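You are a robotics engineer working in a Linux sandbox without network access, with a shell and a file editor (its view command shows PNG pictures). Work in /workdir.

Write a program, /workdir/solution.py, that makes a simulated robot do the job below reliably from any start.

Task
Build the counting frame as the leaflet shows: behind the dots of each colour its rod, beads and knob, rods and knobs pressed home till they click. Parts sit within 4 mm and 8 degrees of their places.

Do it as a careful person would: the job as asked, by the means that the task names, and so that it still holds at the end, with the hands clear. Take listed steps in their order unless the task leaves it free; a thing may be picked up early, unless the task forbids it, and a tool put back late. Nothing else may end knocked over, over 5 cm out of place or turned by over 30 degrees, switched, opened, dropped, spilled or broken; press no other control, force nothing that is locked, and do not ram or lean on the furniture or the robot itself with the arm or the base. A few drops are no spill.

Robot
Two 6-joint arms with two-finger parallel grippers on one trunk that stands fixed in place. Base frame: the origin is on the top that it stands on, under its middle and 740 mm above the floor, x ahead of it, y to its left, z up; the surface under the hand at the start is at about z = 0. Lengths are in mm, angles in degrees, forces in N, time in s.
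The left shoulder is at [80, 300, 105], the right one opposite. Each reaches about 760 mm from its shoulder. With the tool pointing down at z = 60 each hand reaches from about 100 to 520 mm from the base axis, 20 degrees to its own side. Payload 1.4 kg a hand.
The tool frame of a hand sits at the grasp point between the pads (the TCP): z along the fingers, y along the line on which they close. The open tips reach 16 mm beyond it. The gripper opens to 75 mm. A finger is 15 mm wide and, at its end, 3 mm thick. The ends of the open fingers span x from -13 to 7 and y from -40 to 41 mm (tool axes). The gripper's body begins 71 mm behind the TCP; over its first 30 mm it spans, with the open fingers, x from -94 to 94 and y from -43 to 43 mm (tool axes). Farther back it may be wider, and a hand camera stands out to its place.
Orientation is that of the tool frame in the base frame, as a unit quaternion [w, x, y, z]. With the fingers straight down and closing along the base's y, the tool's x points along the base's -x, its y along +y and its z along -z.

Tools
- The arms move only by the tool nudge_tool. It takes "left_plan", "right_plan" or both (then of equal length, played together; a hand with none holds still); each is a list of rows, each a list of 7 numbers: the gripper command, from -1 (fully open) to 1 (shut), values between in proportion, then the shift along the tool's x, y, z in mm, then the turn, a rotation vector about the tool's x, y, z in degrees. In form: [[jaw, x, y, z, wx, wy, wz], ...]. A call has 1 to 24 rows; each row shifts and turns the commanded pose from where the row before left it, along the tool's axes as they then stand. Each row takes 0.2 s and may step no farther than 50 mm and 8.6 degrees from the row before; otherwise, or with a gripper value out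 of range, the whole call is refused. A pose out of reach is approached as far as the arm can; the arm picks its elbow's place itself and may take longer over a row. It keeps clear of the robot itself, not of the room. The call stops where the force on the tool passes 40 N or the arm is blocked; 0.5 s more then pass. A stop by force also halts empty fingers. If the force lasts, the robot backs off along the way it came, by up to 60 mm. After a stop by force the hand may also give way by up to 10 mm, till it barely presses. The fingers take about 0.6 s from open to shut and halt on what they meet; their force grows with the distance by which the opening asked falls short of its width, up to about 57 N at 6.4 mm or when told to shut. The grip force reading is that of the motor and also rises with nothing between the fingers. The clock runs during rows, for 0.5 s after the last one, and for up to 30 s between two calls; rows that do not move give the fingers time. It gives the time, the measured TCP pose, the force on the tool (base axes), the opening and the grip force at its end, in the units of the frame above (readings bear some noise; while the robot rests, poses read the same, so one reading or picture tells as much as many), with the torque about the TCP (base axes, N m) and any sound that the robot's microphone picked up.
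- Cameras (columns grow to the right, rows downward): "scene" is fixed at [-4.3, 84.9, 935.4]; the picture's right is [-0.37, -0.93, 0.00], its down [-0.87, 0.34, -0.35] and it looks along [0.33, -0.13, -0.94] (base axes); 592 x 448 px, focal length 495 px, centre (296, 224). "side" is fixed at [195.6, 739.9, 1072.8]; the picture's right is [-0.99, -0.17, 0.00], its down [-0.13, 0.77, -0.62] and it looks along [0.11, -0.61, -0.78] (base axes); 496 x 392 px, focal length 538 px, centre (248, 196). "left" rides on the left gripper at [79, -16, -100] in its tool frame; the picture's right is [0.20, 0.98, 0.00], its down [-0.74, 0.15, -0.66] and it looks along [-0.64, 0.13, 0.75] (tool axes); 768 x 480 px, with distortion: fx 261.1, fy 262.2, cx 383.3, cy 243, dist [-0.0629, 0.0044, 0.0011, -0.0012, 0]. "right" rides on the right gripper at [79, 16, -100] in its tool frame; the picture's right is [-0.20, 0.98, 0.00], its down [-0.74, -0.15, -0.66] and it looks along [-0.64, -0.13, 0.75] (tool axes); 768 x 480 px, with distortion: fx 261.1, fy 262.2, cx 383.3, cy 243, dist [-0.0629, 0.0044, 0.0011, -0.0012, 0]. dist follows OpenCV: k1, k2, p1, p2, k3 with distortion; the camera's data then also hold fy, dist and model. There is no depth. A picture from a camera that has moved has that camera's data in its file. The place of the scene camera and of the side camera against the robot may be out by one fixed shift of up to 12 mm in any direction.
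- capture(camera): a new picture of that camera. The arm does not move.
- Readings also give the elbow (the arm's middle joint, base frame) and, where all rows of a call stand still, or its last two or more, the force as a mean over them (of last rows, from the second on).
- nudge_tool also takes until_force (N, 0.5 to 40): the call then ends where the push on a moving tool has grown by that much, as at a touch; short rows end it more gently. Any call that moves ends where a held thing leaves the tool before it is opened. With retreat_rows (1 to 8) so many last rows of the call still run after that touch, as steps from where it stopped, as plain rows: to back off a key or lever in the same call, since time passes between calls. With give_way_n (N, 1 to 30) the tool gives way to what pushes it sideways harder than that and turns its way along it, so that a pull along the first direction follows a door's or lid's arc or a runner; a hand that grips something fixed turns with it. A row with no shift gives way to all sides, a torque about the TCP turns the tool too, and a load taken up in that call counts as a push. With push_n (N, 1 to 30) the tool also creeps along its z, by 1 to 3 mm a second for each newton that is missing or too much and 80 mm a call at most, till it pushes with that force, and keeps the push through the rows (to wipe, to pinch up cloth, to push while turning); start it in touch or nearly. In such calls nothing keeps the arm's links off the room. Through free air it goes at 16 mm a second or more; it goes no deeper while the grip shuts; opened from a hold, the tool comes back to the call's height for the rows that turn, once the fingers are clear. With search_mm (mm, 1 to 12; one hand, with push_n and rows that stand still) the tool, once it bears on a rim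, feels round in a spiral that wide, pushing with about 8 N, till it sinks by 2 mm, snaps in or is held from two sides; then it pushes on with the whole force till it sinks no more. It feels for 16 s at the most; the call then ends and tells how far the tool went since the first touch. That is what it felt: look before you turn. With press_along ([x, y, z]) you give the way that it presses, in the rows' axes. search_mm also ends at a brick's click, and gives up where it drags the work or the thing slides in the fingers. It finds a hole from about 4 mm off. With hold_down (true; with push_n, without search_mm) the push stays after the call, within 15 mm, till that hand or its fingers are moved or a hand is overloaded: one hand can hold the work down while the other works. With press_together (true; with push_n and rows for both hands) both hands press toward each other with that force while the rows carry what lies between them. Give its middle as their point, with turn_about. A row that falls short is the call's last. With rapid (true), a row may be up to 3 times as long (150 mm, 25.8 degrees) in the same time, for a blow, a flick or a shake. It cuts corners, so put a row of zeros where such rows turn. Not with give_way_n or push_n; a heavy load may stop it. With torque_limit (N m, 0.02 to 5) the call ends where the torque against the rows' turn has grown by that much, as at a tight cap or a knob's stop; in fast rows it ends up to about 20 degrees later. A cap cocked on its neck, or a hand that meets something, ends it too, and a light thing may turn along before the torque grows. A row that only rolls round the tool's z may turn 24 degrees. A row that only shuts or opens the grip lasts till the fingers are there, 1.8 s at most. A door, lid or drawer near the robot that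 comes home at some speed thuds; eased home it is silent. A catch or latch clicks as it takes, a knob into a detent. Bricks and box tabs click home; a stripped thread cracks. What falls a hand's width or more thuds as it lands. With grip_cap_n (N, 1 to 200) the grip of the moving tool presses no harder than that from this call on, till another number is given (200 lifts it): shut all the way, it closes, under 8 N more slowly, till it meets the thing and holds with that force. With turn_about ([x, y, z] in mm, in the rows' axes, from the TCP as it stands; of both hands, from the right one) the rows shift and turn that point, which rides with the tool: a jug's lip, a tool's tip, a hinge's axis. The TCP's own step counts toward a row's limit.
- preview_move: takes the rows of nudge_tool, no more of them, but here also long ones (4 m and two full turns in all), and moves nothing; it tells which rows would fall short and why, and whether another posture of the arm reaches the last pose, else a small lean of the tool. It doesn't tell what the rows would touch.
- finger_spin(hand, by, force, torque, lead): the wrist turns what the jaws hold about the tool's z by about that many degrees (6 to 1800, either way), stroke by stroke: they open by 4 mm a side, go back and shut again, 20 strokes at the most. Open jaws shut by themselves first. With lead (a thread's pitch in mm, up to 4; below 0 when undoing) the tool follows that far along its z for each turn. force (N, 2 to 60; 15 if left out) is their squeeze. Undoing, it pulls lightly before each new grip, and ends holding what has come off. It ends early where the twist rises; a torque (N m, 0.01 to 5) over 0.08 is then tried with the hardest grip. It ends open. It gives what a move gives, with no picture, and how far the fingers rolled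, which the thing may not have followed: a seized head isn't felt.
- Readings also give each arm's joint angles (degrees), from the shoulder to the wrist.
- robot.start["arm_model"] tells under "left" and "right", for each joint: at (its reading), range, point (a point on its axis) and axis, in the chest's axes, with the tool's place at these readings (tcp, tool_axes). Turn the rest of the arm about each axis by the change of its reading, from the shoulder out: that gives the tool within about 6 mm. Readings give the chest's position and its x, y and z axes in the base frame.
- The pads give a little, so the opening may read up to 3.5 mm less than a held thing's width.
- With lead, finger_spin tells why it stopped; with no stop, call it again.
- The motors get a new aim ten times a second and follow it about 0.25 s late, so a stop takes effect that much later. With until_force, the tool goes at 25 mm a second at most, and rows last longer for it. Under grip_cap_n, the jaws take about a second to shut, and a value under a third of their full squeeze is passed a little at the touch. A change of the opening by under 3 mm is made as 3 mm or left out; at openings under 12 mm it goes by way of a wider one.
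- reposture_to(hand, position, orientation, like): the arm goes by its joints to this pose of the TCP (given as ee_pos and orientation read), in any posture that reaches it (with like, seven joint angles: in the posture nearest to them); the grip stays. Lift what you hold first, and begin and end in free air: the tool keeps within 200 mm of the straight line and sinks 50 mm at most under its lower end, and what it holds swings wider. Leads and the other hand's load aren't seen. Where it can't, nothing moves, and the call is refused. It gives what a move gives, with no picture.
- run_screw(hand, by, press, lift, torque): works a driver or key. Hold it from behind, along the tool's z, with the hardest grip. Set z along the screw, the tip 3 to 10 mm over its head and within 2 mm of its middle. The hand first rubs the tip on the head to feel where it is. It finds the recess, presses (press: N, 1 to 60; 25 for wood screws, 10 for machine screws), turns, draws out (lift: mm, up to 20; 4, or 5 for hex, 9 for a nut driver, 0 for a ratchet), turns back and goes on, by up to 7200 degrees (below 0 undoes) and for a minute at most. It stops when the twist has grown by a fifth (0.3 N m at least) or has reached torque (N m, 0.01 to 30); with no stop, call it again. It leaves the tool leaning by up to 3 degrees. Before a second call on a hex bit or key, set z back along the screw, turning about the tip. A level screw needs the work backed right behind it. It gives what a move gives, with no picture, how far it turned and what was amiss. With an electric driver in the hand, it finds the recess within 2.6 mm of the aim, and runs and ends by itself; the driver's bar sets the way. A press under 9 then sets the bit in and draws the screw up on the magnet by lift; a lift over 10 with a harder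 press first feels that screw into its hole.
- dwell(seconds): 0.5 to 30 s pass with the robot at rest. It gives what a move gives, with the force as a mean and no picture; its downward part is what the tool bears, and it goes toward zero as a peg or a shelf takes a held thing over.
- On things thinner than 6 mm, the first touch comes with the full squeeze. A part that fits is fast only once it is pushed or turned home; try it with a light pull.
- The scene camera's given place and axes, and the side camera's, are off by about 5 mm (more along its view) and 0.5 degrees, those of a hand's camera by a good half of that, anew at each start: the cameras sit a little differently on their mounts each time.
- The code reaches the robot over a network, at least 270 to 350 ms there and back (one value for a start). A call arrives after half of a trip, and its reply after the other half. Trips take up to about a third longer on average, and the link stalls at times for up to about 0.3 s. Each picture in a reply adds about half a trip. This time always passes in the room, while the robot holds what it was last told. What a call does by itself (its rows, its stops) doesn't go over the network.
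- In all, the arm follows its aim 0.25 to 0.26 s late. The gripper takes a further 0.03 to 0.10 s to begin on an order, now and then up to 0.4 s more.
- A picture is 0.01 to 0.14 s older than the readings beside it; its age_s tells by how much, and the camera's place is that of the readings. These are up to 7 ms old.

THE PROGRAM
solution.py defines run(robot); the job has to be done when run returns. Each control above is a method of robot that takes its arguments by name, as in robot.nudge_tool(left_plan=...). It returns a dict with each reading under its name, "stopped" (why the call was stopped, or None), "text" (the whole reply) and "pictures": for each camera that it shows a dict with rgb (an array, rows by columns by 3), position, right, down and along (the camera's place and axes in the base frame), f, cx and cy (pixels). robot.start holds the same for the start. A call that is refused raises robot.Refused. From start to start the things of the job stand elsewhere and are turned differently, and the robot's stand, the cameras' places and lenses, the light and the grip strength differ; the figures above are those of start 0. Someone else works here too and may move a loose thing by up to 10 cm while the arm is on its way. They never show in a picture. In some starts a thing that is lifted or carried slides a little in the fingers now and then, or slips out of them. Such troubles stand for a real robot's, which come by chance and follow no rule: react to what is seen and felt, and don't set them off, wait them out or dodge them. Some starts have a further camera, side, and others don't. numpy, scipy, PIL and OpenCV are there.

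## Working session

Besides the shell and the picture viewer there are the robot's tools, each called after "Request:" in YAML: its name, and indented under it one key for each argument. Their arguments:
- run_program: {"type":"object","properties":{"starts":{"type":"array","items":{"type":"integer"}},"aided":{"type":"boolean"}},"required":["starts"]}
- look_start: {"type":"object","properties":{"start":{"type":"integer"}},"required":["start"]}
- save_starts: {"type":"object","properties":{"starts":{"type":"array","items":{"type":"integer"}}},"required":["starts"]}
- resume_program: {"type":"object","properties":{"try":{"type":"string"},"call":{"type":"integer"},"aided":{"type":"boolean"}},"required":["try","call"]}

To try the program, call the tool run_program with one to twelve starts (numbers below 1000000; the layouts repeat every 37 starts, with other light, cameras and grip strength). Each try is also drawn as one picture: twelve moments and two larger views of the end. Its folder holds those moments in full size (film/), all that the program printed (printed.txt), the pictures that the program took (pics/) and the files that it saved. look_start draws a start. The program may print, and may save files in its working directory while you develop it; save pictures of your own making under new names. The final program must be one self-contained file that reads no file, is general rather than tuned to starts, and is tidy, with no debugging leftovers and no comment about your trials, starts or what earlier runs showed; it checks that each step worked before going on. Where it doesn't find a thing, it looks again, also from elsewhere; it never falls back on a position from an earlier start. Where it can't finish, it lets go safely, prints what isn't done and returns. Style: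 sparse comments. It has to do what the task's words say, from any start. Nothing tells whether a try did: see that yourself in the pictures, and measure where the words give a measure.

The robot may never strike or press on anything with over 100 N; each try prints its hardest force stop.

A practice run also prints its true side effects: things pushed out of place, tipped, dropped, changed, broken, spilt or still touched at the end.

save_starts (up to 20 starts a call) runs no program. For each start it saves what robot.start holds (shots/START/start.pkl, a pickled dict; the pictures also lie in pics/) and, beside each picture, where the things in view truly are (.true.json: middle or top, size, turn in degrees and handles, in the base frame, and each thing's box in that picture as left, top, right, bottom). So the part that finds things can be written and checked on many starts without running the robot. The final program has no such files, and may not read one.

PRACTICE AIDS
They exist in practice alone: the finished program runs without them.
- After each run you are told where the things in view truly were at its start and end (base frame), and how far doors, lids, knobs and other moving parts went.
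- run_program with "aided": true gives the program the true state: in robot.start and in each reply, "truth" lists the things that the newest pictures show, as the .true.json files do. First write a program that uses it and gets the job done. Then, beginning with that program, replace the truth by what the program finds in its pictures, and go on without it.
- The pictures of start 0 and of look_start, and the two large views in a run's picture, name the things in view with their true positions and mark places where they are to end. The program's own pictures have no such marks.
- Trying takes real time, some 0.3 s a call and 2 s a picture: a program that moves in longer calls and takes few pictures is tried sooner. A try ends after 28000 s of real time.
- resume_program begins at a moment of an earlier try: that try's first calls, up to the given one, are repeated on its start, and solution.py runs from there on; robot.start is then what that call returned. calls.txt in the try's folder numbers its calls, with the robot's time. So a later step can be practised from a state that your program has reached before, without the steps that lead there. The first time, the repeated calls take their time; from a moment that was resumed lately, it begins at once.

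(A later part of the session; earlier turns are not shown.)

```bash
cd /workdir && cat p2_vision.py
```

```text
# ---------------------------------------------------------------- the parts (mm)

COLOURS = ("red", "yellow", "green", "blue")
BASE_HALF, BASE_TOP = np.array([145.0, 55.0]), 36.0
HOLE_RADIUS, HOLE_DEPTH = 6.3, 17.7
DOT_RADIUS, DOT_STEP, DOT_ROW = 4.7, 13.2, -37.0
ROD_RADIUS, PEG_RADIUS, PEG_LENGTH = 6.0, 4.0, 11.0
BEAD_RADIUS, BEAD_CORE, BEAD_HEIGHT = 22.5, 10.0, 34.0
KNOB_RADIUS = 14.6
TRAY_HALF, TRAY_FLOOR, TRAY_TOP, TRAY_WALL = np.array([154.0, 100.0]), 5.0, 22.0, 6.0
RACK_FLOOR, RACK_TOP = 9.0, 35.0


def socket(colour):
    return np.array([70.0 * COLOURS.index(colour) - 105, 7, BASE_TOP])


def beads_for(colour):
    return COLOURS.index(colour) + 1


def rod_length(colour):
    return 22 + BEAD_HEIGHT * beads_for(colour) + PEG_LENGTH


def dots(colour):
    n = beads_for(colour)
    return np.array([[socket(colour)[0] + (i - (n - 1) / 2) * DOT_STEP, DOT_ROW, BASE_TOP] for i in range(n)])


def lattice(*axes):
    """All combinations of values; each axis is given as (reach, step)."""
    values = [np.arange(-round(reach / step), round(reach / step) + 1) * step for reach, step in axes]
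    return np.array(list(itertools.product(*values)), float)


def spokes(n):
    a = np.arange(n) * 2 * np.pi / n
    return np.stack([np.cos(a), np.sin(a), 0 * a], 1)


# An outline is a list of (kind of pixel inside, points, outward normals), as seen from an eye.

def disc_outline(kind, centre, radius, n):
    return [(kind, centre + radius * spokes(n), spokes(n))]


def round_outline(kind, eye, radius, half_height, core=0.0, power=2.0, n=60):
    """A turned body whose profile is a superellipse of this power, set out from the axis by core."""
    across, dual = spokes(n) @ align(UP, unit(-eye)).T, power / (power - 1)
    axes, distance = np.array([radius - core, half_height]), max(norm(eye), 2 * radius)
    lean = np.full((n, 1), radius / distance)
    for _ in range(3):
        N = across * np.sqrt(1 - lean ** 2) + unit(eye) * lean
        u = np.c_[norm(N[:, :2], axis=1), abs(N[:, 2])] * axes
        u = (u / norm(u, dual, axis=1, keepdims=True)) ** (dual - 1) * axes
        P = (core + u[:, :1]) * unit(N * [1, 1, 0]) + u[:, 1:] * np.sign(N[:, 2:]) * UP
        lean = (P * N).sum(1, keepdims=True) / distance
    return [(kind, P, N)]


def bead_outline(colour, eye):
    return round_outline(colour, eye, BEAD_RADIUS, BEAD_HEIGHT / 2, BEAD_CORE)


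def knob_outline(colour, eye):
    """Its glossy rim makes a knob look a little smaller than it is."""
    return round_outline(colour, eye, KNOB_RADIUS - 0.4, KNOB_RADIUS - 0.2, power=2.5, n=48)


def tube_outline(kind, eye, foot, radius, low, high, ends, step=2.5):
    flat = (eye - foot) * [1, 1, 0]
    toward, s = unit(flat), min(radius / max(norm(flat), 1e-6), 1.0)
    heights = np.arange(low + 1.5, high - 1, step)[:, None] * UP
    out = []
    for side in (-1, 1):
        N = toward * s + side * np.sqrt(1 - s * s) * np.cross(UP, toward)
        out.append((kind, foot + radius * N + heights, np.tile(N, (len(heights), 1))))
    for z, way in ends:
        ring = spokes(12) @ turn(2, heading(toward)).T
        N = ring[(ring @ toward) * (1 if (eye[2] - foot[2] - z) * way < 0 else -1) > 0.4]
        out.append((kind, foot + z * UP + radius * N, N))
    return out


def peg_outline(colour, eye, top=np.zeros(3)):
    neck = top - PEG_LENGTH * UP
    arc = spokes(16)[np.arange(-3, 4)] @ turn(2, heading(eye - top)).T
    above = eye[2] > neck[2]
    rim = (colour, neck + PEG_RADIUS * arc, UP - arc) if above else (colour, neck + ROD_RADIUS * arc, UP + 0 * arc)
    return tube_outline("wood", eye, top, PEG_RADIUS, -PEG_LENGTH, -1, [(-1, 1)], 1.5) + [rim, rim]


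def rod_outline(colour, eye, foot=np.zeros(3), low=0.0, high=None):
    """A rod with its foot at this place, of whose shaft only the stretch from low to high shows."""
    length = rod_length(colour)
    return (tube_outline(colour, eye, foot, ROD_RADIUS, low, high or length - PEG_LENGTH, [(low, -1)] * 2)
            + peg_outline(colour, eye, foot + length * UP))


def box_outline(eye, half, top, corner):
    out = []
    for axis, side in itertools.product((0, 1), (-1, 1)):
        along = np.arange(corner - half[1 - axis], half[1 - axis] - corner + 1, 4.0)
        P = np.zeros((len(along), 3))
        P[:, 1 - axis], P[:, axis] = along, side * half[axis]
        P[:, 2] = 0 if eye[axis] * side > half[axis] else top
        out.append(("wood", P, np.tile(side * np.eye(3)[axis], (len(P), 1))))
    return out


def tray_outline(eye):
    return box_outline(eye, TRAY_HALF, TRAY_TOP, 16)


def board_outline(eye, open_holes):
    out = box_outline(eye, BASE_HALF, BASE_TOP, 5)
    for colour in COLOURS:
        if colour in open_holes:
            out += disc_outline("hole", socket(colour), HOLE_RADIUS, 16)
        for dot in dots(colour):
            out += disc_outline(colour, dot, DOT_RADIUS, 8)
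    return out


# A finger, level by level: z, the x of its slanting back, its inner and its outer y from the pad.
FINGER = np.array([[14, -6, 0.6, 2.5], [0, -17, 0.2, 4.9], [-13.7, -27, 0.7, 7.3], [-43, -58, 3, 19.8],
                   [-55, -80, 3.5, 24.6], [-68, -94, 3.5, 24.6]])
FINGER_FRONT = 7.0


def finger_at(z):
    return [np.interp(-z, -FINGER[:, 0], FINGER[:, i]) for i in (1, 2, 3)]


def finger_outline(width, eye):
    out = []
    z = np.arange(11.0, -44, -2)
    back, inner, outer = finger_at(z)
    for side in (-1, 1):
        way = np.tile([0.0, side, 0], (len(z), 1))
        out.append(("dark", np.c_[0 * z + FINGER_FRONT, side * (width / 2 + outer), z], way))
        out.append(("dark", np.c_[back, side * (width / 2 + inner), z][z > -30], -way[z > -30]))
        out.append(("dark", np.tile([FINGER_FRONT, side * (width / 2 + 1.4), 13.7], (4, 1)), np.tile(UP, (4, 1))))
    return out


def hand_hulls(width):
    hulls = [np.array(list(itertools.product((-94, 7), (-62, 62), (-62, -99))), float)]
    for side, i in itertools.product((-1, 1), range(len(FINGER) - 1)):
        hulls.append(np.array([[x, side * (width / 2 + y), z] for z, back, inner, outer in FINGER[i:i + 2]
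                               for x in (back, FINGER_FRONT) for y in (inner, outer)]))
    return hulls


def string(a, b, radius, step):
    """Balls (x, y, z, radius) in a row from a to b."""
    a, b = np.asarray(a, float), np.asarray(b, float)
    P = np.linspace(a, b, 2 + int(norm(b - a) / step))
    return np.c_[P, np.full(len(P), radius)]


def moved(T, balls):
    return np.c_[apply(T, balls[:, :3]), balls[:, 3]]


@functools.lru_cache(None)
def hand_balls(width, camera):
    balls, camera = [], np.array(camera)
    for side, z in itertools.product((-1, 1), np.arange(13.0, -66, -8.5)):
        back, inner, outer = finger_at(z)
        r, y = (outer - inner) / 2, side * (width + inner + outer) / 2
        balls.append(string([back + r, y, z], [FINGER_FRONT - r, y, z], r, 9 + r))
    for y, z in itertools.product(np.linspace(-37, 37, 6), (-72, -90)):
        balls.append(string([-86, y, z], [-1, y, z], 10, 16))
    return np.vstack(balls + [string([-45, 0, -110], [-45, 0, -200], 33, 25),
                              string([-10, 0, -135], camera + [10, 0, -14], 12, 16), [[*camera + [10, 0, -12], 25]]])


class Part:
    """A rod, bead or knob. T is the pose of a rod's foot, or of the middle of a bead or knob."""
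    RADIUS = {"rod": ROD_RADIUS, "bead": BEAD_RADIUS, "knob": KNOB_RADIUS}
    BELOW = {"rod": 0.0, "bead": BEAD_HEIGHT / 2, "knob": KNOB_RADIUS}

    def __init__(self, kind, colour, T=np.eye(4)):
        self.kind, self.colour, self.T = kind, colour, T
        self.name, self.radius, self.below = colour + " " + kind, self.RADIUS[kind], self.BELOW[kind]

    @property
    def place(self):
        return self.T[:3, 3]

    @property
    def tip(self):
        return apply(self.T, -self.below * UP)

    def at(self, T):
        return Part(self.kind, self.colour, T)

    def outline(self, eye):
        return {"rod": rod_outline, "bead": bead_outline, "knob": knob_outline}[self.kind](self.colour, eye)

    def balls(self):
        if self.kind == "rod":
            return moved(self.T, string(5 * UP, (rod_length(self.colour) - 5) * UP, ROD_RADIUS + 0.5, 8))
        return np.array([[*self.place, self.radius]])

    def hull(self, eye):
        return apply(self.T, np.vstack([P for _, P, _ in self.outline(apply(inv(self.T), eye))]))


# ---------------------------------------------------------------- pictures

CELL = 3.0
GROUND = np.stack(np.meshgrid(np.arange(20, 620, CELL), np.arange(-800, 560, CELL), [0.0], indexing="ij"), -1)[:, :, 0]


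class Fit:
    """A fitted pose, in the camera's frame (X) and the base frame (T), and how many outline points bear it out."""

    def __init__(self, X, T, information, seen, found):
        self.X, self.T, self.information, self.seen, self.found = X, T, information, seen.sum(), found.sum()
        self.share, self.shown = self.found / max(self.seen, 1), seen.mean()


class View:
    """A picture, its pixels sorted into kinds, and outlines fitted to it."""

    def __init__(self, picture):
        self.focal = np.array([picture["f"], picture.get("fy", picture["f"])])
        self.middle = np.array([picture["cx"], picture["cy"]]) - 0.5
        self.dist = np.array(picture.get("dist", np.zeros(5)), float)
        axes = np.c_[picture["right"], picture["down"], picture["along"]]
        self.T = pose(picture["position"], Rotation.from_matrix(axes).as_matrix())
        self.raw = picture["rgb"]  #DBG
        self.rgb = cv2.GaussianBlur(np.asarray(picture["rgb"], np.float32), (0, 0), 0.6)
        log, value = np.log(self.rgb + 8), self.rgb.max(2)
        r, b = log[..., 0] - log[..., 1], log[..., 2] - log[..., 1]
        self.chroma = np.dstack([r, b])
        maps = {"red": ramp(r, 0.5, 0.8) * ramp(b, -0.75, -0.55),
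                "yellow": ramp(-b, 0.7, 1.0) * ramp(r, -0.15, 0) * ramp(-r, -0.7, -0.5),
                "green": ramp(-r - b / 2, 0.28, 0.55) * ramp(-b, 0.1, 0.3) * ramp(-r, -0.08, 0.08),
                "blue": ramp(b - r, 0.05, 0.5) * ramp(b, -0.05, 0.12),
                "dark": 1.5 * np.log(160 / np.clip(value, 30, 160)),
                "hole": 1 - ramp(value / cv2.medianBlur(value.astype(np.uint8), 61).clip(1), 0.5, 0.8)}
        maps["wood"] = ramp(r - b, 0.28, 0.42) * ramp(r, 0.03, 0.11) * (1 - maps["red"]) * (1 - maps["yellow"])
        self.maps = {kind: m.astype(np.float32) for kind, m in maps.items()}
        self.shape, self.soft = value.shape, {}
        self.clear = np.ones(self.shape, np.float32)

    def pixel(self, P):
        z = np.maximum(P[..., 2], 1e-3)
        x, y = P[..., 0] / z, P[..., 1] / z
        k1, k2, p1, p2, _ = self.dist
        r2 = np.minimum(x * x + y * y, 9)
        gain = 1 + k1 * r2 + k2 * r2 * r2
        u = x * gain + 2 * p1 * x * y + p2 * (r2 + 2 * x * x)
        v = y * gain + p1 * (r2 + 2 * y * y) + 2 * p2 * x * y
        return np.clip(np.stack([u, v], -1) * self.focal + self.middle, -3000, 3000)

    def project(self, points):
        return self.pixel(apply(inv(self.T), points))

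    @staticmethod
    def sample(image, uv):
        uv = np.asarray(uv, np.float32)
        flat = uv.reshape(-1, uv.shape[-2], 2)
        return cv2.remap(image, flat, None, cv2.INTER_LINEAR).reshape(uv.shape[:-1] + image.shape[2:])

    def ground(self, image, z):
        """The image as a map of the table, for things at this height."""
        return self.sample(image, self.project(GROUND + z * UP))

    def hide(self, hulls, margin=2):
        """Leave out the pixels that these convex things (points in the base frame) cover."""
        mask = np.ones(self.shape, np.uint8)
        for P in hulls:
            P = apply(inv(self.T), P)
            P = P[P[:, 2] > 5]
            if len(P) > 2:
                cv2.fillConvexPoly(mask, cv2.convexHull(np.rint(self.pixel(P)).astype(np.int32)), 0)
        view = copy.copy(self)
        view.clear = self.clear * cv2.erode(mask, np.ones((2 * margin + 1,) * 2))
        return view

    def whole(self):
        view = copy.copy(self)
        view.clear = np.ones_like(self.clear)
        return view

    def without(self, parts):
        return self.hide([part.hull(self.T[:3, 3]) for part in parts])

    def painted(self, part):
        """The share of the part's colour where it ought to show, or 0 if little of that is in view."""
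        outside = self.whole().hide([part.hull(self.T[:3, 3])], 0).clear
        inside = cv2.erode(1 - outside, np.ones((3, 3))) > 0
        shown = inside & (self.clear > 0)
        return (self.maps[part.colour][shown] > 0.4).mean() if shown.sum() > max(0.25 * inside.sum(), 20) else 0

    def edges(self, kind, P, N, reach):
        """How far outward the true edge lies from each outline point, and how a shift of the point moves it."""
        uv = self.pixel(P)
        along = unit(self.pixel(P + 0.1 * unit(np.cross(N, P))) - uv)
        out = along[:, ::-1] * [1, -1]
        slope = np.stack([((self.pixel(P + 0.01 * e) - uv) * out).sum(1) * 100 for e in np.eye(3)], 1)
        flip = np.sign((slope * N).sum(1))[:, None]
        out, slope = out * flip, slope * flip
        steps, k = np.arange(-reach - 2.5, reach + 2.6, 0.5), 5
        inside = self.sample(self.maps[kind], uv[:, None] + steps[:, None] * out[:, None])
        total = np.cumsum(np.pad(inside, ((0, 0), (1, 0))), 1)
        i = np.arange(k, len(steps) - k)
        contrast = (total[:, i] - total[:, i - k] - total[:, i + k + 1] + total[:, i + 1]) / k
        best = np.argmax(contrast - 0.15 * abs(steps[i]) / reach, 1)
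        offset, near = steps[i][best], np.arange(-2.5, 2.6, 0.5)
        for _ in range(2):
            spots = uv[:, None] + (offset[:, None] + near)[..., None] * out[:, None]
            colours = self.sample(self.rgb, spots) ** 2 / 128
            a, b = colours[:, :2].mean(1), colours[:, -2:].mean(1)
            noise = 9 * np.eye(3) + 0.02 * (a[:, :, None] * a[:, None] + b[:, :, None] * b[:, None])
            probe = np.linalg.solve(noise, (a - b)[..., None])[..., 0]
            mix = ((colours - b[:, None]) * probe[:, None]).sum(2) / np.maximum(((a - b) * probe).sum(1), 1e-3)[:, None]
            offset = offset + np.clip((np.clip(mix[:, 1:-1], -0.1, 1.1).mean(1) - 0.5) * 4.5, -1.5, 1.5)
        seen = (self.sample(self.clear, uv[:, None] + near[:, None] * out[:, None]).min(1) > 0.99) & (P[:, 2] > 20)
        found = seen & (contrast.max(1) > 0.35) & (self.sample(self.clear, spots).min(1) > 0.99)
        return offset, slope, seen, found

    def fit(self, outline, T, spread, start=None, reaches=(6, 4, 2, 2), swell=0.02):
        """Lay outline(eye) on the picture's edges, beginning at the pose start, if one is given.

        spread is the doubt in the pose T (mm, degrees), swell that in how fat the thing looks (pixels)."""
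        prior = np.diag(np.r_[spread, swell] ** -2.0)
        X0, X = inv(self.T) @ T, inv(self.T) @ (T if start is None else start)
        for reach in reaches:
            parts, rows = {}, []
            for kind, P, N in outline(inv(X)[:3, 3]):
                parts.setdefault(kind, []).append(np.c_[P, N])
            for kind, pieces in parts.items():
                P, N = np.hsplit(np.vstack(pieces), 2)
                if len(P):
                    offset, slope, seen, found = self.edges(kind, apply(X, P), N @ X[:3, :3].T, reach)
                    slope = slope @ X[:3, :3]
                    rows.append(np.c_[slope, np.radians(np.cross(P, slope)), np.ones(len(P)), offset, seen, found])
            rows = np.vstack(rows)
            J, (offset, seen, found) = rows[:, :7], rows[:, 7:].T
            drift, x = np.r_[twist(inv(X0) @ X), 0], np.zeros(7)
            for k in range(8):
                weight = found / (1 + ((offset - J @ x) / max(0.8, reach * 0.85 ** k)) ** 2) ** 2
                information = J.T @ (J * weight[:, None])
                x = np.linalg.solve(information + prior, J.T @ (weight * offset) - prior @ drift)
            X = X @ pose(x[:3], rotation(x[3:6]))
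        self.swell = x[6], np.sqrt(np.average((offset - J @ x) ** 2, weights=weight + 1e-9))  #DBG
        return Fit(X, self.T @ X, information[:6, :6], seen, found * (abs(offset - J @ x) < 1.3))

    def match(self, outline, poses, gap):
        """How well the outline matches at each of many poses near one another; gap is in pixels."""
        score, poses = np.zeros(len(poses)), inv(self.T) @ poses
        for kind, P, N in outline(inv(poses[len(poses) // 2])[:3, 3]):
            if len(P):
                if kind not in self.soft:
                    self.soft[kind] = cv2.GaussianBlur(self.maps[kind], (0, 0), 1.5)
                uv, beyond = (self.pixel(Q @ poses[:, :3, :3].transpose(0, 2, 1) + poses[:, None, :3, 3])
                              for Q in (P, P + 0.1 * N))
                a, b = (uv + d * unit(beyond - uv) for d in (-gap, gap))
                step = np.tanh(self.sample(self.soft[kind], a) - self.sample(self.soft[kind], b))
                score += (step * self.sample(self.clear, a) * self.sample(self.clear, b)).sum(1)
        return score

    def best_of(self, outline, poses, gap=3.5):
        return poses[np.argmax(self.match(outline, poses, gap))]

    def swung(self, T, reach, step, roll=0):
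        """The poses that T would have if the camera were turned by up to so many degrees."""
        swings = pose([0, 0, 0], rotation(lattice((reach, step), (reach, step), (roll, 3))))
        return self.T @ swings @ inv(self.T) @ T

    def search(self, outline, T, spread, guesses, tries):
        """The best of the fits that begin at the best few guesses, each well apart from the others."""
        score, fits = self.match(outline, guesses, 3.5), []
        spots = self.project(guesses[:, :3, 3])
        while len(fits) < tries and not any(fit.share > 0.9 for fit in fits):
            best = score.argmax()
            fits.append(self.fit(outline, T, spread, guesses[best], (8, 5, 3, 2, 2), 0.3))
            score[norm(spots - spots[best], axis=1) < 10] = -np.inf
        return max(fits, key=lambda fit: fit.found * fit.share)


def flat(x, y, yaw):
    return pose(np.stack([x, y, 0 * np.asarray(x)], -1), turn(2, yaw))


def on_table(T):
    return flat(T[0, 3], T[1, 3], heading(T[:3, 0]))


def around(T, reach, step, swing=(0, 1)):
    """Poses on the level round T, and turned by up to the swing."""
    return T @ flat(*lattice((reach, step), (reach, step), swing).T)


def peaks(score, least, most):
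    """Cells of the highest local peaks of a map."""
    cells = np.argwhere((score >= cv2.dilate(score, np.ones((9, 9)))) & (score > least))
    return [tuple(cell) for cell in sorted(cells, key=lambda cell: -score[tuple(cell)])[:most]]


def blur(image, mm):
    return cv2.GaussianBlur(image, (0, 0), mm / CELL)


def sight_racked(view, rod, lean=3.0):
    """Fit a rod that stands in the rack, where it can lean a little."""
    sunk = RACK_TOP - RACK_FLOOR
    T, G = rod.T @ pose(sunk * UP), lattice((10, 2), (10, 2), (lean, 3), (lean, 3))
    guesses = T @ pose(G[:, :3] * [1, 1, 0], turn(0, G[:, 2]) @ turn(1, G[:, 3]))
    outline = functools.partial(rod_outline, rod.colour, foot=-sunk * UP, low=sunk)
    fit = view.fit(outline, T, [8, 8, 1, lean, lean, 0.01], view.best_of(outline, guesses), swell=1)
    fit.T = fit.T @ pose(-sunk * UP)
    return fit


def sight_loose(view, part, reach=10):
    if part.kind == "rod":
        return sight_racked(view, part, 1.4)
    start = view.best_of(part.outline, around(part.T, reach, 2))
    return view.fit(part.outline, part.T, [8, 8, 2, 0.3, 0.3, 0.01], start, (5, 3, 2), 0.15)


def spot_parts(view):
    """Loose parts in a picture, each with a rating of the sighting."""
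    found = []
    for kind, colour in itertools.product(Part.RADIUS, COLOURS):
        part = Part(kind, colour)
        rest = RACK_FLOOR if kind == "rod" else TRAY_FLOOR + part.below
        heights = np.arange(RACK_TOP + 5, rod_length(colour) - 5, 9) if kind == "rod" else [rest]
        painted = np.mean([view.ground(view.maps[colour] * view.clear, z) for z in heights], 0)
        for cell in peaks(blur(painted, 0.6 * part.radius) - blur(painted, 1.5 * part.radius), 0.15, 7):
            T = pose(GROUND[cell] + rest * UP)
            sight = view.T[:3, 3] - T[:3, 3]
            if sight[2] > 0.4 * norm(sight):
                fit = sight_loose(view, part.at(T), 6)
                if fit.shown > 0.55 and fit.share > 0.66 and abs(fit.T[2, 3] - rest) < 7:
                    found.append((fit.share * fit.shown - norm(sight) / 4000, part.at(pose([*fit.T[:2, 3], rest]))))
    return found


def spot_board(view, outline, headings=np.arange(0, 360, 2.0)):
    """Search a picture for the board. Returns the best fit, or None."""
    maps = {kind: blur(view.ground(view.maps[kind], BASE_TOP), 2) for kind in COLOURS + ("wood", "hole")}
    corners = lattice((140, 35), (50, 25), (0, 1))
    rim = corners[(abs(corners[:, :2]) == [140, 50]).any(1)]
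    marks = [("wood", rim * [0.97, 0.92, 0], 2.0), ("wood", rim * [1.1, 1.28, 0], -2.0),
             ("hole", np.array([socket(colour) for colour in COLOURS]), 1.0)]
    marks += [(colour, dots(colour), 0.2 * beads_for(colour)) for colour in COLOURS]
    cells = np.argwhere(blur(maps["wood"], 12) > 0.3)
    best, yaws = np.zeros(GROUND.shape[:2], np.float32), np.zeros(GROUND.shape[:2])
    padded = {kind: np.pad(image, 70) for kind, image in maps.items()}
    for yaw in headings:
        score = 0
        for kind, P, weight in marks:
            offsets = np.rint(P @ turn(2, yaw).T / CELL).astype(int)[:, :2] + 70
            stride = [padded[kind].shape[1], 1]
            score = score + weight * padded[kind].take((offsets @ stride)[:, None] + cells @ stride).mean(0)
        better = tuple(cells[score > best[tuple(cells.T)]].T)
        yaws[better] = yaw
        np.maximum.at(best, tuple(cells.T), score)
    fits = [view.fit(outline, flat(*GROUND[cell][:2], yaws[cell]), [8, 8, 4, 1, 1, 3]) for cell in peaks(best, 1.5, 3)]
    return max([fit for fit in fits if fit.found > 110 and fit.share > 0.5], key=lambda fit: fit.found, default=None)


def spot_wall(view, board):
    """The y of the wall on the right, where the table's colour ends."""
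    chroma, clear = view.ground(view.chroma, 0), view.ground(view.clear, 0) > 0.99
    near = clear & (norm(GROUND - board[:3, 3], axis=2) < 220) & (view.ground(view.maps["wood"], 0) < 0.1)
    table = np.median(chroma[near], 0)
    bare = clear & (abs(blur(chroma, 3) - table) < [0.06, 0.15]).all(2)
    end = GROUND[0, np.argmax(cv2.erode(bare.astype(np.uint8), np.ones((7, 1))).sum(0) > 15), 1]
    return min(end, board[1, 3] - 200)


def spot_tray(views, near):
    T = flat(near[0], near[1], 0)
    fits = [view.search(tray_outline, T, [50, 50, 0.1, 0.1, 0.1, 20], around(T, 55, 5, (24, 2)), 3) for view in views]
    return max([fit for fit in fits if fit.found > 70 and fit.share > 0.6], key=lambda fit: fit.found, default=None)
```

```bash
cd /workdir && cat p3_arm.py p4_room.py
```

```text
# ---------------------------------------------------------------- the arms

class Trouble(Exception):
    """A step did not work."""


class Arm:
    """One arm. Its methods take true poses and joints; the error model turns them into the motors' own."""
    PARK = np.array([0.0, -28, 74, 60, 0, 0])
    FRICTION = np.array([0.22, 0.7, 0.35, 0.5, 0.35, 0.3])
    STIFFNESS = np.array([80.0, 80, 80, 10, 10, 10])
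    BACKLASH = np.array([0.12, 0, 0, 0, 0, 0])
    # Joint offsets (degrees), sag (degrees per N m), and the camera's turn about and shift against the TCP.
    USUAL = np.r_[np.zeros(6), 0, 0.1, 0.3, 0.4, 0.65, 0, np.zeros(6)]
    DOUBT = np.r_[[3.0] * 6, 1e-3, 0.08, 0.15, 0.3, 0.4, 1e-3, [0.35] * 3, [0.6] * 3]

    def __init__(self, robot, side):
        start = robot.start
        self.robot, self.side = robot, side
        self.kin = Kinematics(start["arm_model"][side], np.array(start["chest position"], float))
        self.errors, self.friction = self.USUAL.copy(), self.FRICTION.copy()
        self.opening, self.held, self.taken, self.clicked = 75.0, None, None, False
        self.read, self.play = 0.0, np.zeros(6)
        self.take_readings(start)
        self.aim = self.read.copy()
        self.mount = inv(self.kin.forward(self.read)) @ View(start["pictures"][side]).T

    def take_readings(self, reply):
        quaternion = np.roll(reply[self.side + "_orientation"], -1)
        read = self.kin.inverse(pose(reply[self.side + "_ee_pos"], Rotation.from_quat(quaternion).as_matrix()))
        if np.isnan(read).any():
            read = np.delete(reply[self.side + "_joint angles"], 2) - [0, 0, 0, 0, 90, 0]
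        self.read, self.play = read, np.clip(self.play + self.read - read, -self.BACKLASH, self.BACKLASH)
        self.width, self.reply = reply[self.side + "_grip_width"], reply
        self.clicked |= any("heard" in line and "snap" in line for line in reply.get("text", "").splitlines())
        CALLS.append((reply['time_s'], self.side, self.opening, self.width, reply[self.side + '_grasp_force'], reply[self.side + '_force'], reply[self.side + '_ee_pos'], extra(reply), read, reply[self.side + '_moment'], getattr(self, 'sent', None)))  #DBG
        if extra(reply) and 'pictures' in reply and reply is not self.robot.start: print('   !!', reply['time_s'], extra(reply))  #DBG

    def bend(self, q, errors=None):
        errors = self.errors if errors is None else errors
        return errors[:6] + errors[6:12] * self.kin.loads(q)

    def lens(self, errors=None):
        """The camera in the tool's frame."""
        errors = self.errors if errors is None else errors
        return pose(errors[15:], rotation(errors[12:15])) @ self.mount

    @property
    def joints(self):
        return self.read + self.play + self.bend(self.read)

    @property
    def tool(self):
        return self.kin.forward(self.joints)

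    @property
    def load(self):
        """The held part, in the base frame."""
        return self.held.at(self.tool @ self.held.T)

    @property
    def gripping(self):
        return self.width > 5 and self.reply[self.side + "_grasp_force"] > 1.2

    def carrying(self, T):
        """The tool pose that puts the held part's lower end at this pose."""
        return T @ pose(self.held.below * UP) @ inv(self.held.T)

    def as_read(self, q):
        return q - self.bend(q - self.bend(q))

    def room(self, q):
        return self.kin.room(q - self.errors[:6])

    def link_balls(self, q):
        """Middles and radii of the balls that cover the arm above its hand."""
        _, P, wrist = self.kin.chain(q)
        shoulder, elbow, pitch, centre = np.moveaxis(P[..., None, :], -3, 0)
        s = np.linspace(0.1, 1, 7)[:, None]
        middles = [shoulder + s * (elbow - shoulder), elbow + s * (pitch - elbow),
                   centre + np.array([[0], [35], [68]]) * wrist[..., None, :, 0]]
        return np.concatenate(middles, -2), np.array([40.0] * 6 + [55, 58] + [48] * 6 + [40] * 3)

    def balls(self, q):
        hand = np.vstack([string([-45, 0, -80], [-45, 0, -170], 70, 50), [[0, 0, -20, 55], [95, 0, -112, 45]]])
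        return np.vstack([np.column_stack(self.link_balls(q)), moved(self.kin.forward(q), hand), self.column()])

    def column(self):
        return string(self.kin.foot, self.kin.foot + 105 * UP, 55, 50)

    def send(self, aims):
        """Play these joint aims, one a row."""
        if not (self.kin.room(aims) > -9).all():
            raise Trouble("the %s arm cannot reach there" % self.side)
        jaw = float(np.clip(1 - self.opening / 37.5, -1, 1))
        for i in range(0, len(aims), 24):
            T = self.kin.forward(np.vstack([self.aim, aims[i:i + 24]]))
            steps = inv(T[:-1]) @ T[1:]
            rows = np.c_[np.full(len(steps), jaw), steps[:, :3, 3], rotvec(steps[:, :3, :3])]
            self.sent = aims[i:i + 24][-1].copy()  #DBG
            try:
                self.take_readings(self.robot.nudge_tool(**{self.side + "_plan": rows.tolist()}))
            except self.robot.Refused as refusal:
                self.reset_aim()
                raise Trouble("a move was refused: %s" % refusal)
            self.aim = aims[i:i + 24][-1].copy()
            if self.reply["stopped"]:
                self.aim = self.read.copy()
                raise Trouble("the %s arm was stopped: %s" % (self.side, self.reply["stopped"]))

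    def reset_aim(self):
        self.aim = self.read.copy()
        with contextlib.suppress(self.robot.Refused):
            self.take_readings(self.robot.reposture_to(
                hand=self.side, position=list(self.reply[self.side + "_ee_pos"]),
                orientation=list(self.reply[self.side + "_orientation"]),
                like=list(self.reply[self.side + "_joint angles"])))

    def rows_along(self, path, speed):
        """Joints row by row, eased at both ends."""
        path = np.vstack([self.joints, path])
        if np.isnan(path).any():
            raise Trouble("the %s arm cannot reach there" % self.side)
        T = self.kin.forward(path)
        turned = norm(rotvec(T[:-1, :3, :3].transpose(0, 2, 1) @ T[1:, :3, :3]), axis=1)
        lengths = np.max([norm(np.diff(T[:, :3, 3], axis=0), axis=1), 5.5 * turned,
                          5.5 * abs(np.diff(path, axis=0)).max(1)], 0)
        way = np.r_[0, np.cumsum(lengths + 1e-6)]
        steps = [min(1.5, speed)]
        while 2 * sum(steps) < way[-1]:
            steps.append(min(steps[-1] * 1.5 + 1, speed))
        marks = np.cumsum(steps + steps[::-1]) * way[-1] / (2 * sum(steps))
        return np.stack([np.interp(marks, way, joint) for joint in path.T], 1)

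    def led(self, rows):
        """Aims for these rows, each joint led by as much as friction and backlash hold it back, and its last way."""
        rows, rest, aims = self.as_read(rows), self.read + self.play, []
        lead, way = np.clip(self.aim - rest, -self.friction - self.BACKLASH, self.friction + self.BACKLASH), np.zeros(6)
        for q, following in zip(rows, np.vstack([rows[1:], rows[-1]])):
            going = abs(following - rest) > 0.06
            way = np.where(going, np.sign(following - rest), way)
            lead = np.where(going, way * (self.friction + self.BACKLASH), lead)
            rest = np.where(going, q, rest)
            aims.append(rest + lead)
        return np.array(aims), way

    def follow(self, path, speed=30, free=True):
        """Go along a joint path. free: it ends in free air."""
        aims, way = self.led(self.rows_along(path, speed))
        self.send(aims)
        if free:
            self.reckon(way)

    def reckon(self, way):
        """In free air a joint trails its aim by its friction alone, which corrects the reckoning of both."""
        surplus = (self.aim - self.read - way * self.friction) * abs(way)
        lag = self.aim - self.read - surplus + 0.3 * np.clip(surplus, -1, 1)
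        self.aim = self.read + np.clip(lag, -1.4 * self.friction, 1.4 * self.friction)
        self.friction = np.clip(self.friction + 0.1 * way * np.clip(surplus, -1, 1), 0.6 * self.FRICTION, 1.5 * self.FRICTION)

    def glide(self, goal, speed=6, free=True):
        """Go the straight way to a pose."""
        here = self.tool
        shift, spin = goal[:3, 3] - here[:3, 3], rotvec(goal[:3, :3] @ here[:3, :3].T)
        s = np.linspace(0, 1, 2 + int(max(norm(shift) / 8, norm(spin) / 3)))[1:, None]
        self.follow(self.kin.inverse(pose(here[:3, 3] + s * shift, rotation(s * spin) @ here[:3, :3])), speed, free)

    def inch(self, point, stops, free=False):
        """Take this point of the tool through these places by the three stiff joints alone, which is more exact."""
        q, here, rows = self.joints, apply(self.tool, point), []
        for stop in stops:
            rows += list(np.linspace(here, stop, 2 + int(norm(stop - here) / 1.5))[1:]) + [stop]
            here = stop
        rows, path = np.array(rows), np.tile(q, (len(rows), 1))
        for _ in range(3):
            path[:, :3] += (rows - (self.kin.forward(path) @ np.r_[point, 1])[:, :3]) @ inv(self.kin.jacobian(q, point)[:3])
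        aims, way = self.led(path)
        self.send(np.c_[aims[:, :3], np.tile(self.aim[3:], (len(path), 1))])
        if free:
            self.reckon(way * [1, 1, 1, 0, 0, 0])

    def lead_for(self, q, force, point):
        """Degrees by which the aim must lead each joint for the tool to push with this force at this point."""
        return self.kin.jacobian(q, point) @ force * 0.0573 * (57.3 / self.STIFFNESS + self.errors[6:12])

    def grip(self, opening):
        self.opening = opening
        self.send(np.tile(self.aim, (5, 1)))

    def look(self):
        view = View(self.robot.capture(camera=self.side)["pictures"][self.side])
        view.T = self.tool @ self.lens()
        view.note = dict(tool=self.tool, width=self.width, side=self.side, arm=self)  #DBG
        return view.hide([apply(self.tool, P) for P in hand_hulls(self.width)], 3)

    def find_fingers(self, views):
        """Correct the camera's place on the hand by where the open fingers show."""
        view = View(dict(self.robot.start["pictures"][self.side], rgb=np.mean([v.rgb for v in views], 0)))
        view.T = self.mount
        outline = functools.partial(finger_outline, self.width)
        start = view.best_of(outline, pose(lattice((12, 1.2), (12, 1.2), (8, 4))), 3)
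        fit = view.fit(outline, np.eye(4), [3, 3, 4, 0.02, 0.02, 0.02], start, (5, 3, 2, 2))
        if fit.share > 0.4:
            self.mount = inv(fit.X)


def fit_errors(arms, groups):
    """Fit the arms' error models to sightings (arm, joints read, fit), grouped by where the board stood."""
    shots = [(k, *shot) for k, group in enumerate(groups) for shot in group]
    guesses = [on_table(group[0][2].T) for group in groups]
    roots = [np.linalg.cholesky(inv(0.1 * inv(fit.information + 1e-3 * np.eye(6)) + np.diag([0.5] * 3 + [0.015] * 3))).T
             for *_, fit in shots]
    split = 18 * len(arms)

    def unpack(x):
        return ({arm: Arm.USUAL + Arm.DOUBT * e for arm, e in zip(arms, x[:split].reshape(-1, 18))},
                [guess @ flat(*b * [30, 30, 6]) for guess, b in zip(guesses, x[split:].reshape(-1, 3))])

    def misfit(x):
        (errors, boards), out = unpack(x), [x]
        for (k, arm, q, fit), root in zip(shots, roots):
            camera = arm.kin.forward(q + arm.bend(q, errors[arm])) @ arm.lens(errors[arm])
            out.append(root @ twist(inv(camera @ fit.X) @ boards[k]))
        return np.concatenate(out)

    x = least_squares(misfit, np.zeros(split + 3 * len(groups)), max_nfev=4).x
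    x = least_squares(misfit, x, loss="cauchy", f_scale=2.5, max_nfev=6).x
    errors, boards = unpack(x)
    for arm in arms:
        arm.errors = errors[arm]
    return boards[-1]


# ---------------------------------------------------------------- the room

class Room:
    """What stands where, and ways for an arm between it all."""
    POLE = string([0, 0, 20], [-60, 0, 700], 50, 60)
    PACE = np.array([7.0, 7, 6, 4, 3.5, 2])

    def __init__(self, arms):
        self.arms, self.board = arms, None
        self.loose, self.fitted, self.trays, self.rack = [], [], [], np.zeros((0, 4))
        self.floor, self.back, self.left, self.right = 195.0, 450.0, 900.0, -430.0
        self.random = np.random.default_rng(0)

    def built(self, colour=None):
        """The parts that sit on the board, in the base frame."""
        return [part.at(self.board @ part.T) for part in self.fitted if colour in (None, part.colour)]

    def spots(self, part, besides=None):
        """The part at each free spot in the trays."""
        taken = np.vstack([self.rack[:, :2], [[0, 0]]] + [p.place[:2] for p in self.loose if p is not besides])
        places = [p for tray in self.trays for p in apply(tray, lattice((105, 35), (45, 45), (0, 1)))]
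        return [part.at(pose(p + (TRAY_FLOOR + part.below) * UP)) for p in places if norm(taken - p[:2], axis=1).min() > 58]

    def clearance(self, arm, q, opening, held=None, skip=(), low=False):
        """Least gap round the arm at each posture. low: the fingertips and the held part may go down to the work."""
        hand = hand_balls(round(opening), tuple(arm.mount[:3, 3]))
        tips, bare = hand[:, 2] > -16, len(hand)
        if held is not None:
            hand = np.vstack([hand, held.balls()])
            tips = np.r_[tips, np.ones(len(hand) - len(tips), bool)]
        T, (links, radii), n = arm.kin.forward(q), arm.link_balls(q), len(hand)
        P = np.concatenate([hand[:, :3] @ T[:, :3, :3].transpose(0, 2, 1) + T[:, None, :3, 3], links], 1)
        x, y, z = np.moveaxis(P, -1, 0)

        def gap_to(balls, points):
            gaps = cdist(points.reshape(-1, 3), balls[:, :3]) - balls[:, 3]
            return gaps.min(1, initial=999).reshape(points.shape[:2])

        others = [other.balls(Arm.PARK if low else other.joints) + [0, 0, 0, 10] for other in self.arms if other is not arm]
        parts = [part.balls() for part in self.loose if part not in skip]
        parts += [moved(self.board, part.balls()) for part in self.fitted if part not in skip]
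        gap = np.min([gap_to(np.vstack([self.POLE] + others + parts), P), y - self.right,
                      np.maximum((self.back - x) * 0.85 + z * 0.53, np.minimum(z - 270, self.back + 150 - x))], 0)
        # The robot keeps its hands off its own columns by its readings, and with a wide margin.
        column = inv(arm.kin.forward(q - arm.errors[:6])) @ np.c_[arm.column()[:, :3], np.ones(len(arm.column()))].T
        column = cdist(column[:, :3].transpose(0, 2, 1).reshape(-1, 3), hand[:, :3]).reshape(len(q), -1, n).min(1)
        near = [gap[:, :n], column - np.where(hand[:, 0] < 20, 76, 52), np.maximum(self.left - y, z - 90)[:, :n],
                norm(P[:, :n, None] - links[:, None, 1:7:2], axis=3).min(2) - 45]
        for tray in self.trays:
            rim = abs(box_gap(abs(apply(inv(tray), P[:, :n])[..., :2]) - TRAY_HALF + 14) - 14 + TRAY_WALL / 2) - TRAY_WALL / 2
            near.append(np.where(np.arange(n) < bare, box_gap(np.stack([rim, z[:, :n] - TRAY_TOP], -1)), 99))
        gap[:, :n] = np.min(near, 0)
        beneath = np.minimum(z[:, :n] - self.floor, gap_to(self.rack, P[:, :n]))
        if self.board is not None:
            beneath = np.minimum(beneath, box_gap(abs(apply(inv(self.board), P[:, :n])) - [*BASE_HALF, BASE_TOP]))
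        gap[:, :n] = np.minimum(gap[:, :n], np.where(tips & low, 99, beneath))
        return (gap - np.r_[hand[:, 3], radii]).min(1)

    def leg(self, a, b):
        return np.linspace(a, b, 2 + int(norm((b - a) * self.PACE) / 7))

    def waypoints(self, arm, ends):
        points = []
        for q in ends:
            T = arm.kin.forward(q)
            ways = unit(np.array([UP, -T[:3, 2], T[:3, 0] - T[:3, 2], T[:3, 0] * [1, 1, 0]]))
            points += list(arm.kin.inverse(shifted(T, np.vstack([ways * 45, ways * 95]))))
            points += [q - [0, lift, 0, 0, 0, 0] for lift in (8, 18, 35)]
        mix = self.random.uniform(-0.1, 1.1, (60, 1)).clip(0, 1)
        spread = self.random.uniform([-12, -50, -20, -15, -10, -10], [12, 0, 25, 15, 10, 10], (60, 6))
        points = np.array(points + [Arm.PARK] + list(ends[0] + mix * (ends[1] - ends[0]) + spread))
        return points[arm.room(points) > 2]

    def route(self, arm, goal, opening):
        """The cheapest way to a posture, as legs (joints, least gap); nearness to things costs much."""
        def gaps(q):
            return self.clearance(arm, q, opening, arm.held)

        ends = np.array([arm.joints, goal])
        least = min(4, gaps(ends).min() - 1.5)
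        nodes = self.waypoints(arm, ends)
        nodes = np.vstack([ends, nodes[gaps(nodes) > max(least, 4)]])
        cost = cdist(nodes * self.PACE, nodes * self.PACE) + 50
        tight = np.full(cost.shape, np.nan)
        for count in itertools.count():
            # Legs are checked only when a way would use them; unchecked ones grow dearer, so the search ends.
            total, before = dijkstra(cost * np.where(np.isnan(tight), 1.03 ** count, 1), indices=0, return_predecessors=True)
            if np.isinf(total[1]) or count > 400:
                raise Trouble("no free way for the %s arm" % arm.side)
            way = [1]
            while way[0]:
                way.insert(0, before[way[0]])
            legs = list(zip(way, way[1:]))
            fresh = [leg for leg in legs if np.isnan(tight[leg])]
            if not fresh:
                return [(nodes[j], tight[i, j]) for i, j in legs]
            for i, j in fresh:
                gap = gaps(self.leg(nodes[i], nodes[j]))
                tight[i, j] = tight[j, i] = gap.min()
                cost[i, j] += 0.3 * (np.maximum(24 - gap, 0) ** 2).sum() if gap.min() > least else np.inf
                cost[j, i] = cost[i, j]

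    def travel(self, arm, goal):
        opening = arm.width if arm.held else max(arm.opening, arm.width)
        for q, gap in self.route(arm, goal, opening):
            arm.follow(self.leg(arm.joints, q)[1:], np.clip(1.5 * gap, 10, 32))

    def burden(self, arm, poses, opening, held=None, skip=(), push=0):
        """How awkward each run of tool poses (runs by rows) is, with a push at its end; inf where it cannot be done."""
        q = arm.kin.inverse(poses)
        room, out = arm.room(q).min(1), np.full(len(q), np.inf)
        if push:
            room = np.minimum(room, arm.room(q[:, -1] + arm.lead_for(q[:, -1], -push * UP, np.zeros(3))) + 5)
        able = room > 2.5
        if able.any():
            gap = self.clearance(arm, q[able].reshape(-1, 6), opening, held, skip, True).reshape(able.sum(), -1).min(1)
            out[able] = (np.maximum(20 - gap, 0) ** 2 / 10 + np.maximum(13 - room[able], 0) ** 2 / 12
                         + (abs(q[able, -1, 4:]) @ [0.04, 0.01]) + np.where(gap > 1, 0, np.inf))
        return out

    def lookouts(self, arm, points, reach, steep, level=False):
        """Free postures from which the hand's camera has these points well in view. level: as at work."""
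        middle = np.mean(points, 0)
        q = self.random.uniform([-30, -35, 40, 35, -55, -100], [30, 60, 130, 80, 55, 100], (40000, 6))
        q[:, 0] += heading(middle - arm.kin.foot)
        T = arm.kin.forward(q)
        cameras = T @ arm.lens()
        sights = (np.array(points)[:, None] - cameras[:, :3, 3])
        x, y, z = np.einsum("nji,pnj->ipn", cameras[:, :3, :3], sights)
        distance = norm(sights.mean(0), axis=1)
        good = (((abs(x) < 1.1 * z) & (y > -0.8 * z) & (y < 0.15 * z)).all(0) & (-sights.mean(0)[:, 2] > steep * distance)
                & (distance > reach[0]) & (distance < reach[1]) & (T[:, 2, 3] > self.floor + 30) & (arm.room(q) > 8))
        q = q[good & (abs(T[:, 2, 1]) < (0.2 if level else 0.7))][:200]
        return q[self.clearance(arm, q, 75, arm.held) > 20] if len(q) else q

    def varied(self, postures, count, besides=()):
        """Some of these postures, as unlike one another as may be."""
        chosen = list(besides) or list(postures[:1])
        while len(chosen) < min(count, len(postures)) + len(besides):
            chosen.append(postures[cdist(postures * self.PACE, np.array(chosen) * self.PACE).min(1).argmax()])
        return chosen[len(besides):]
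```

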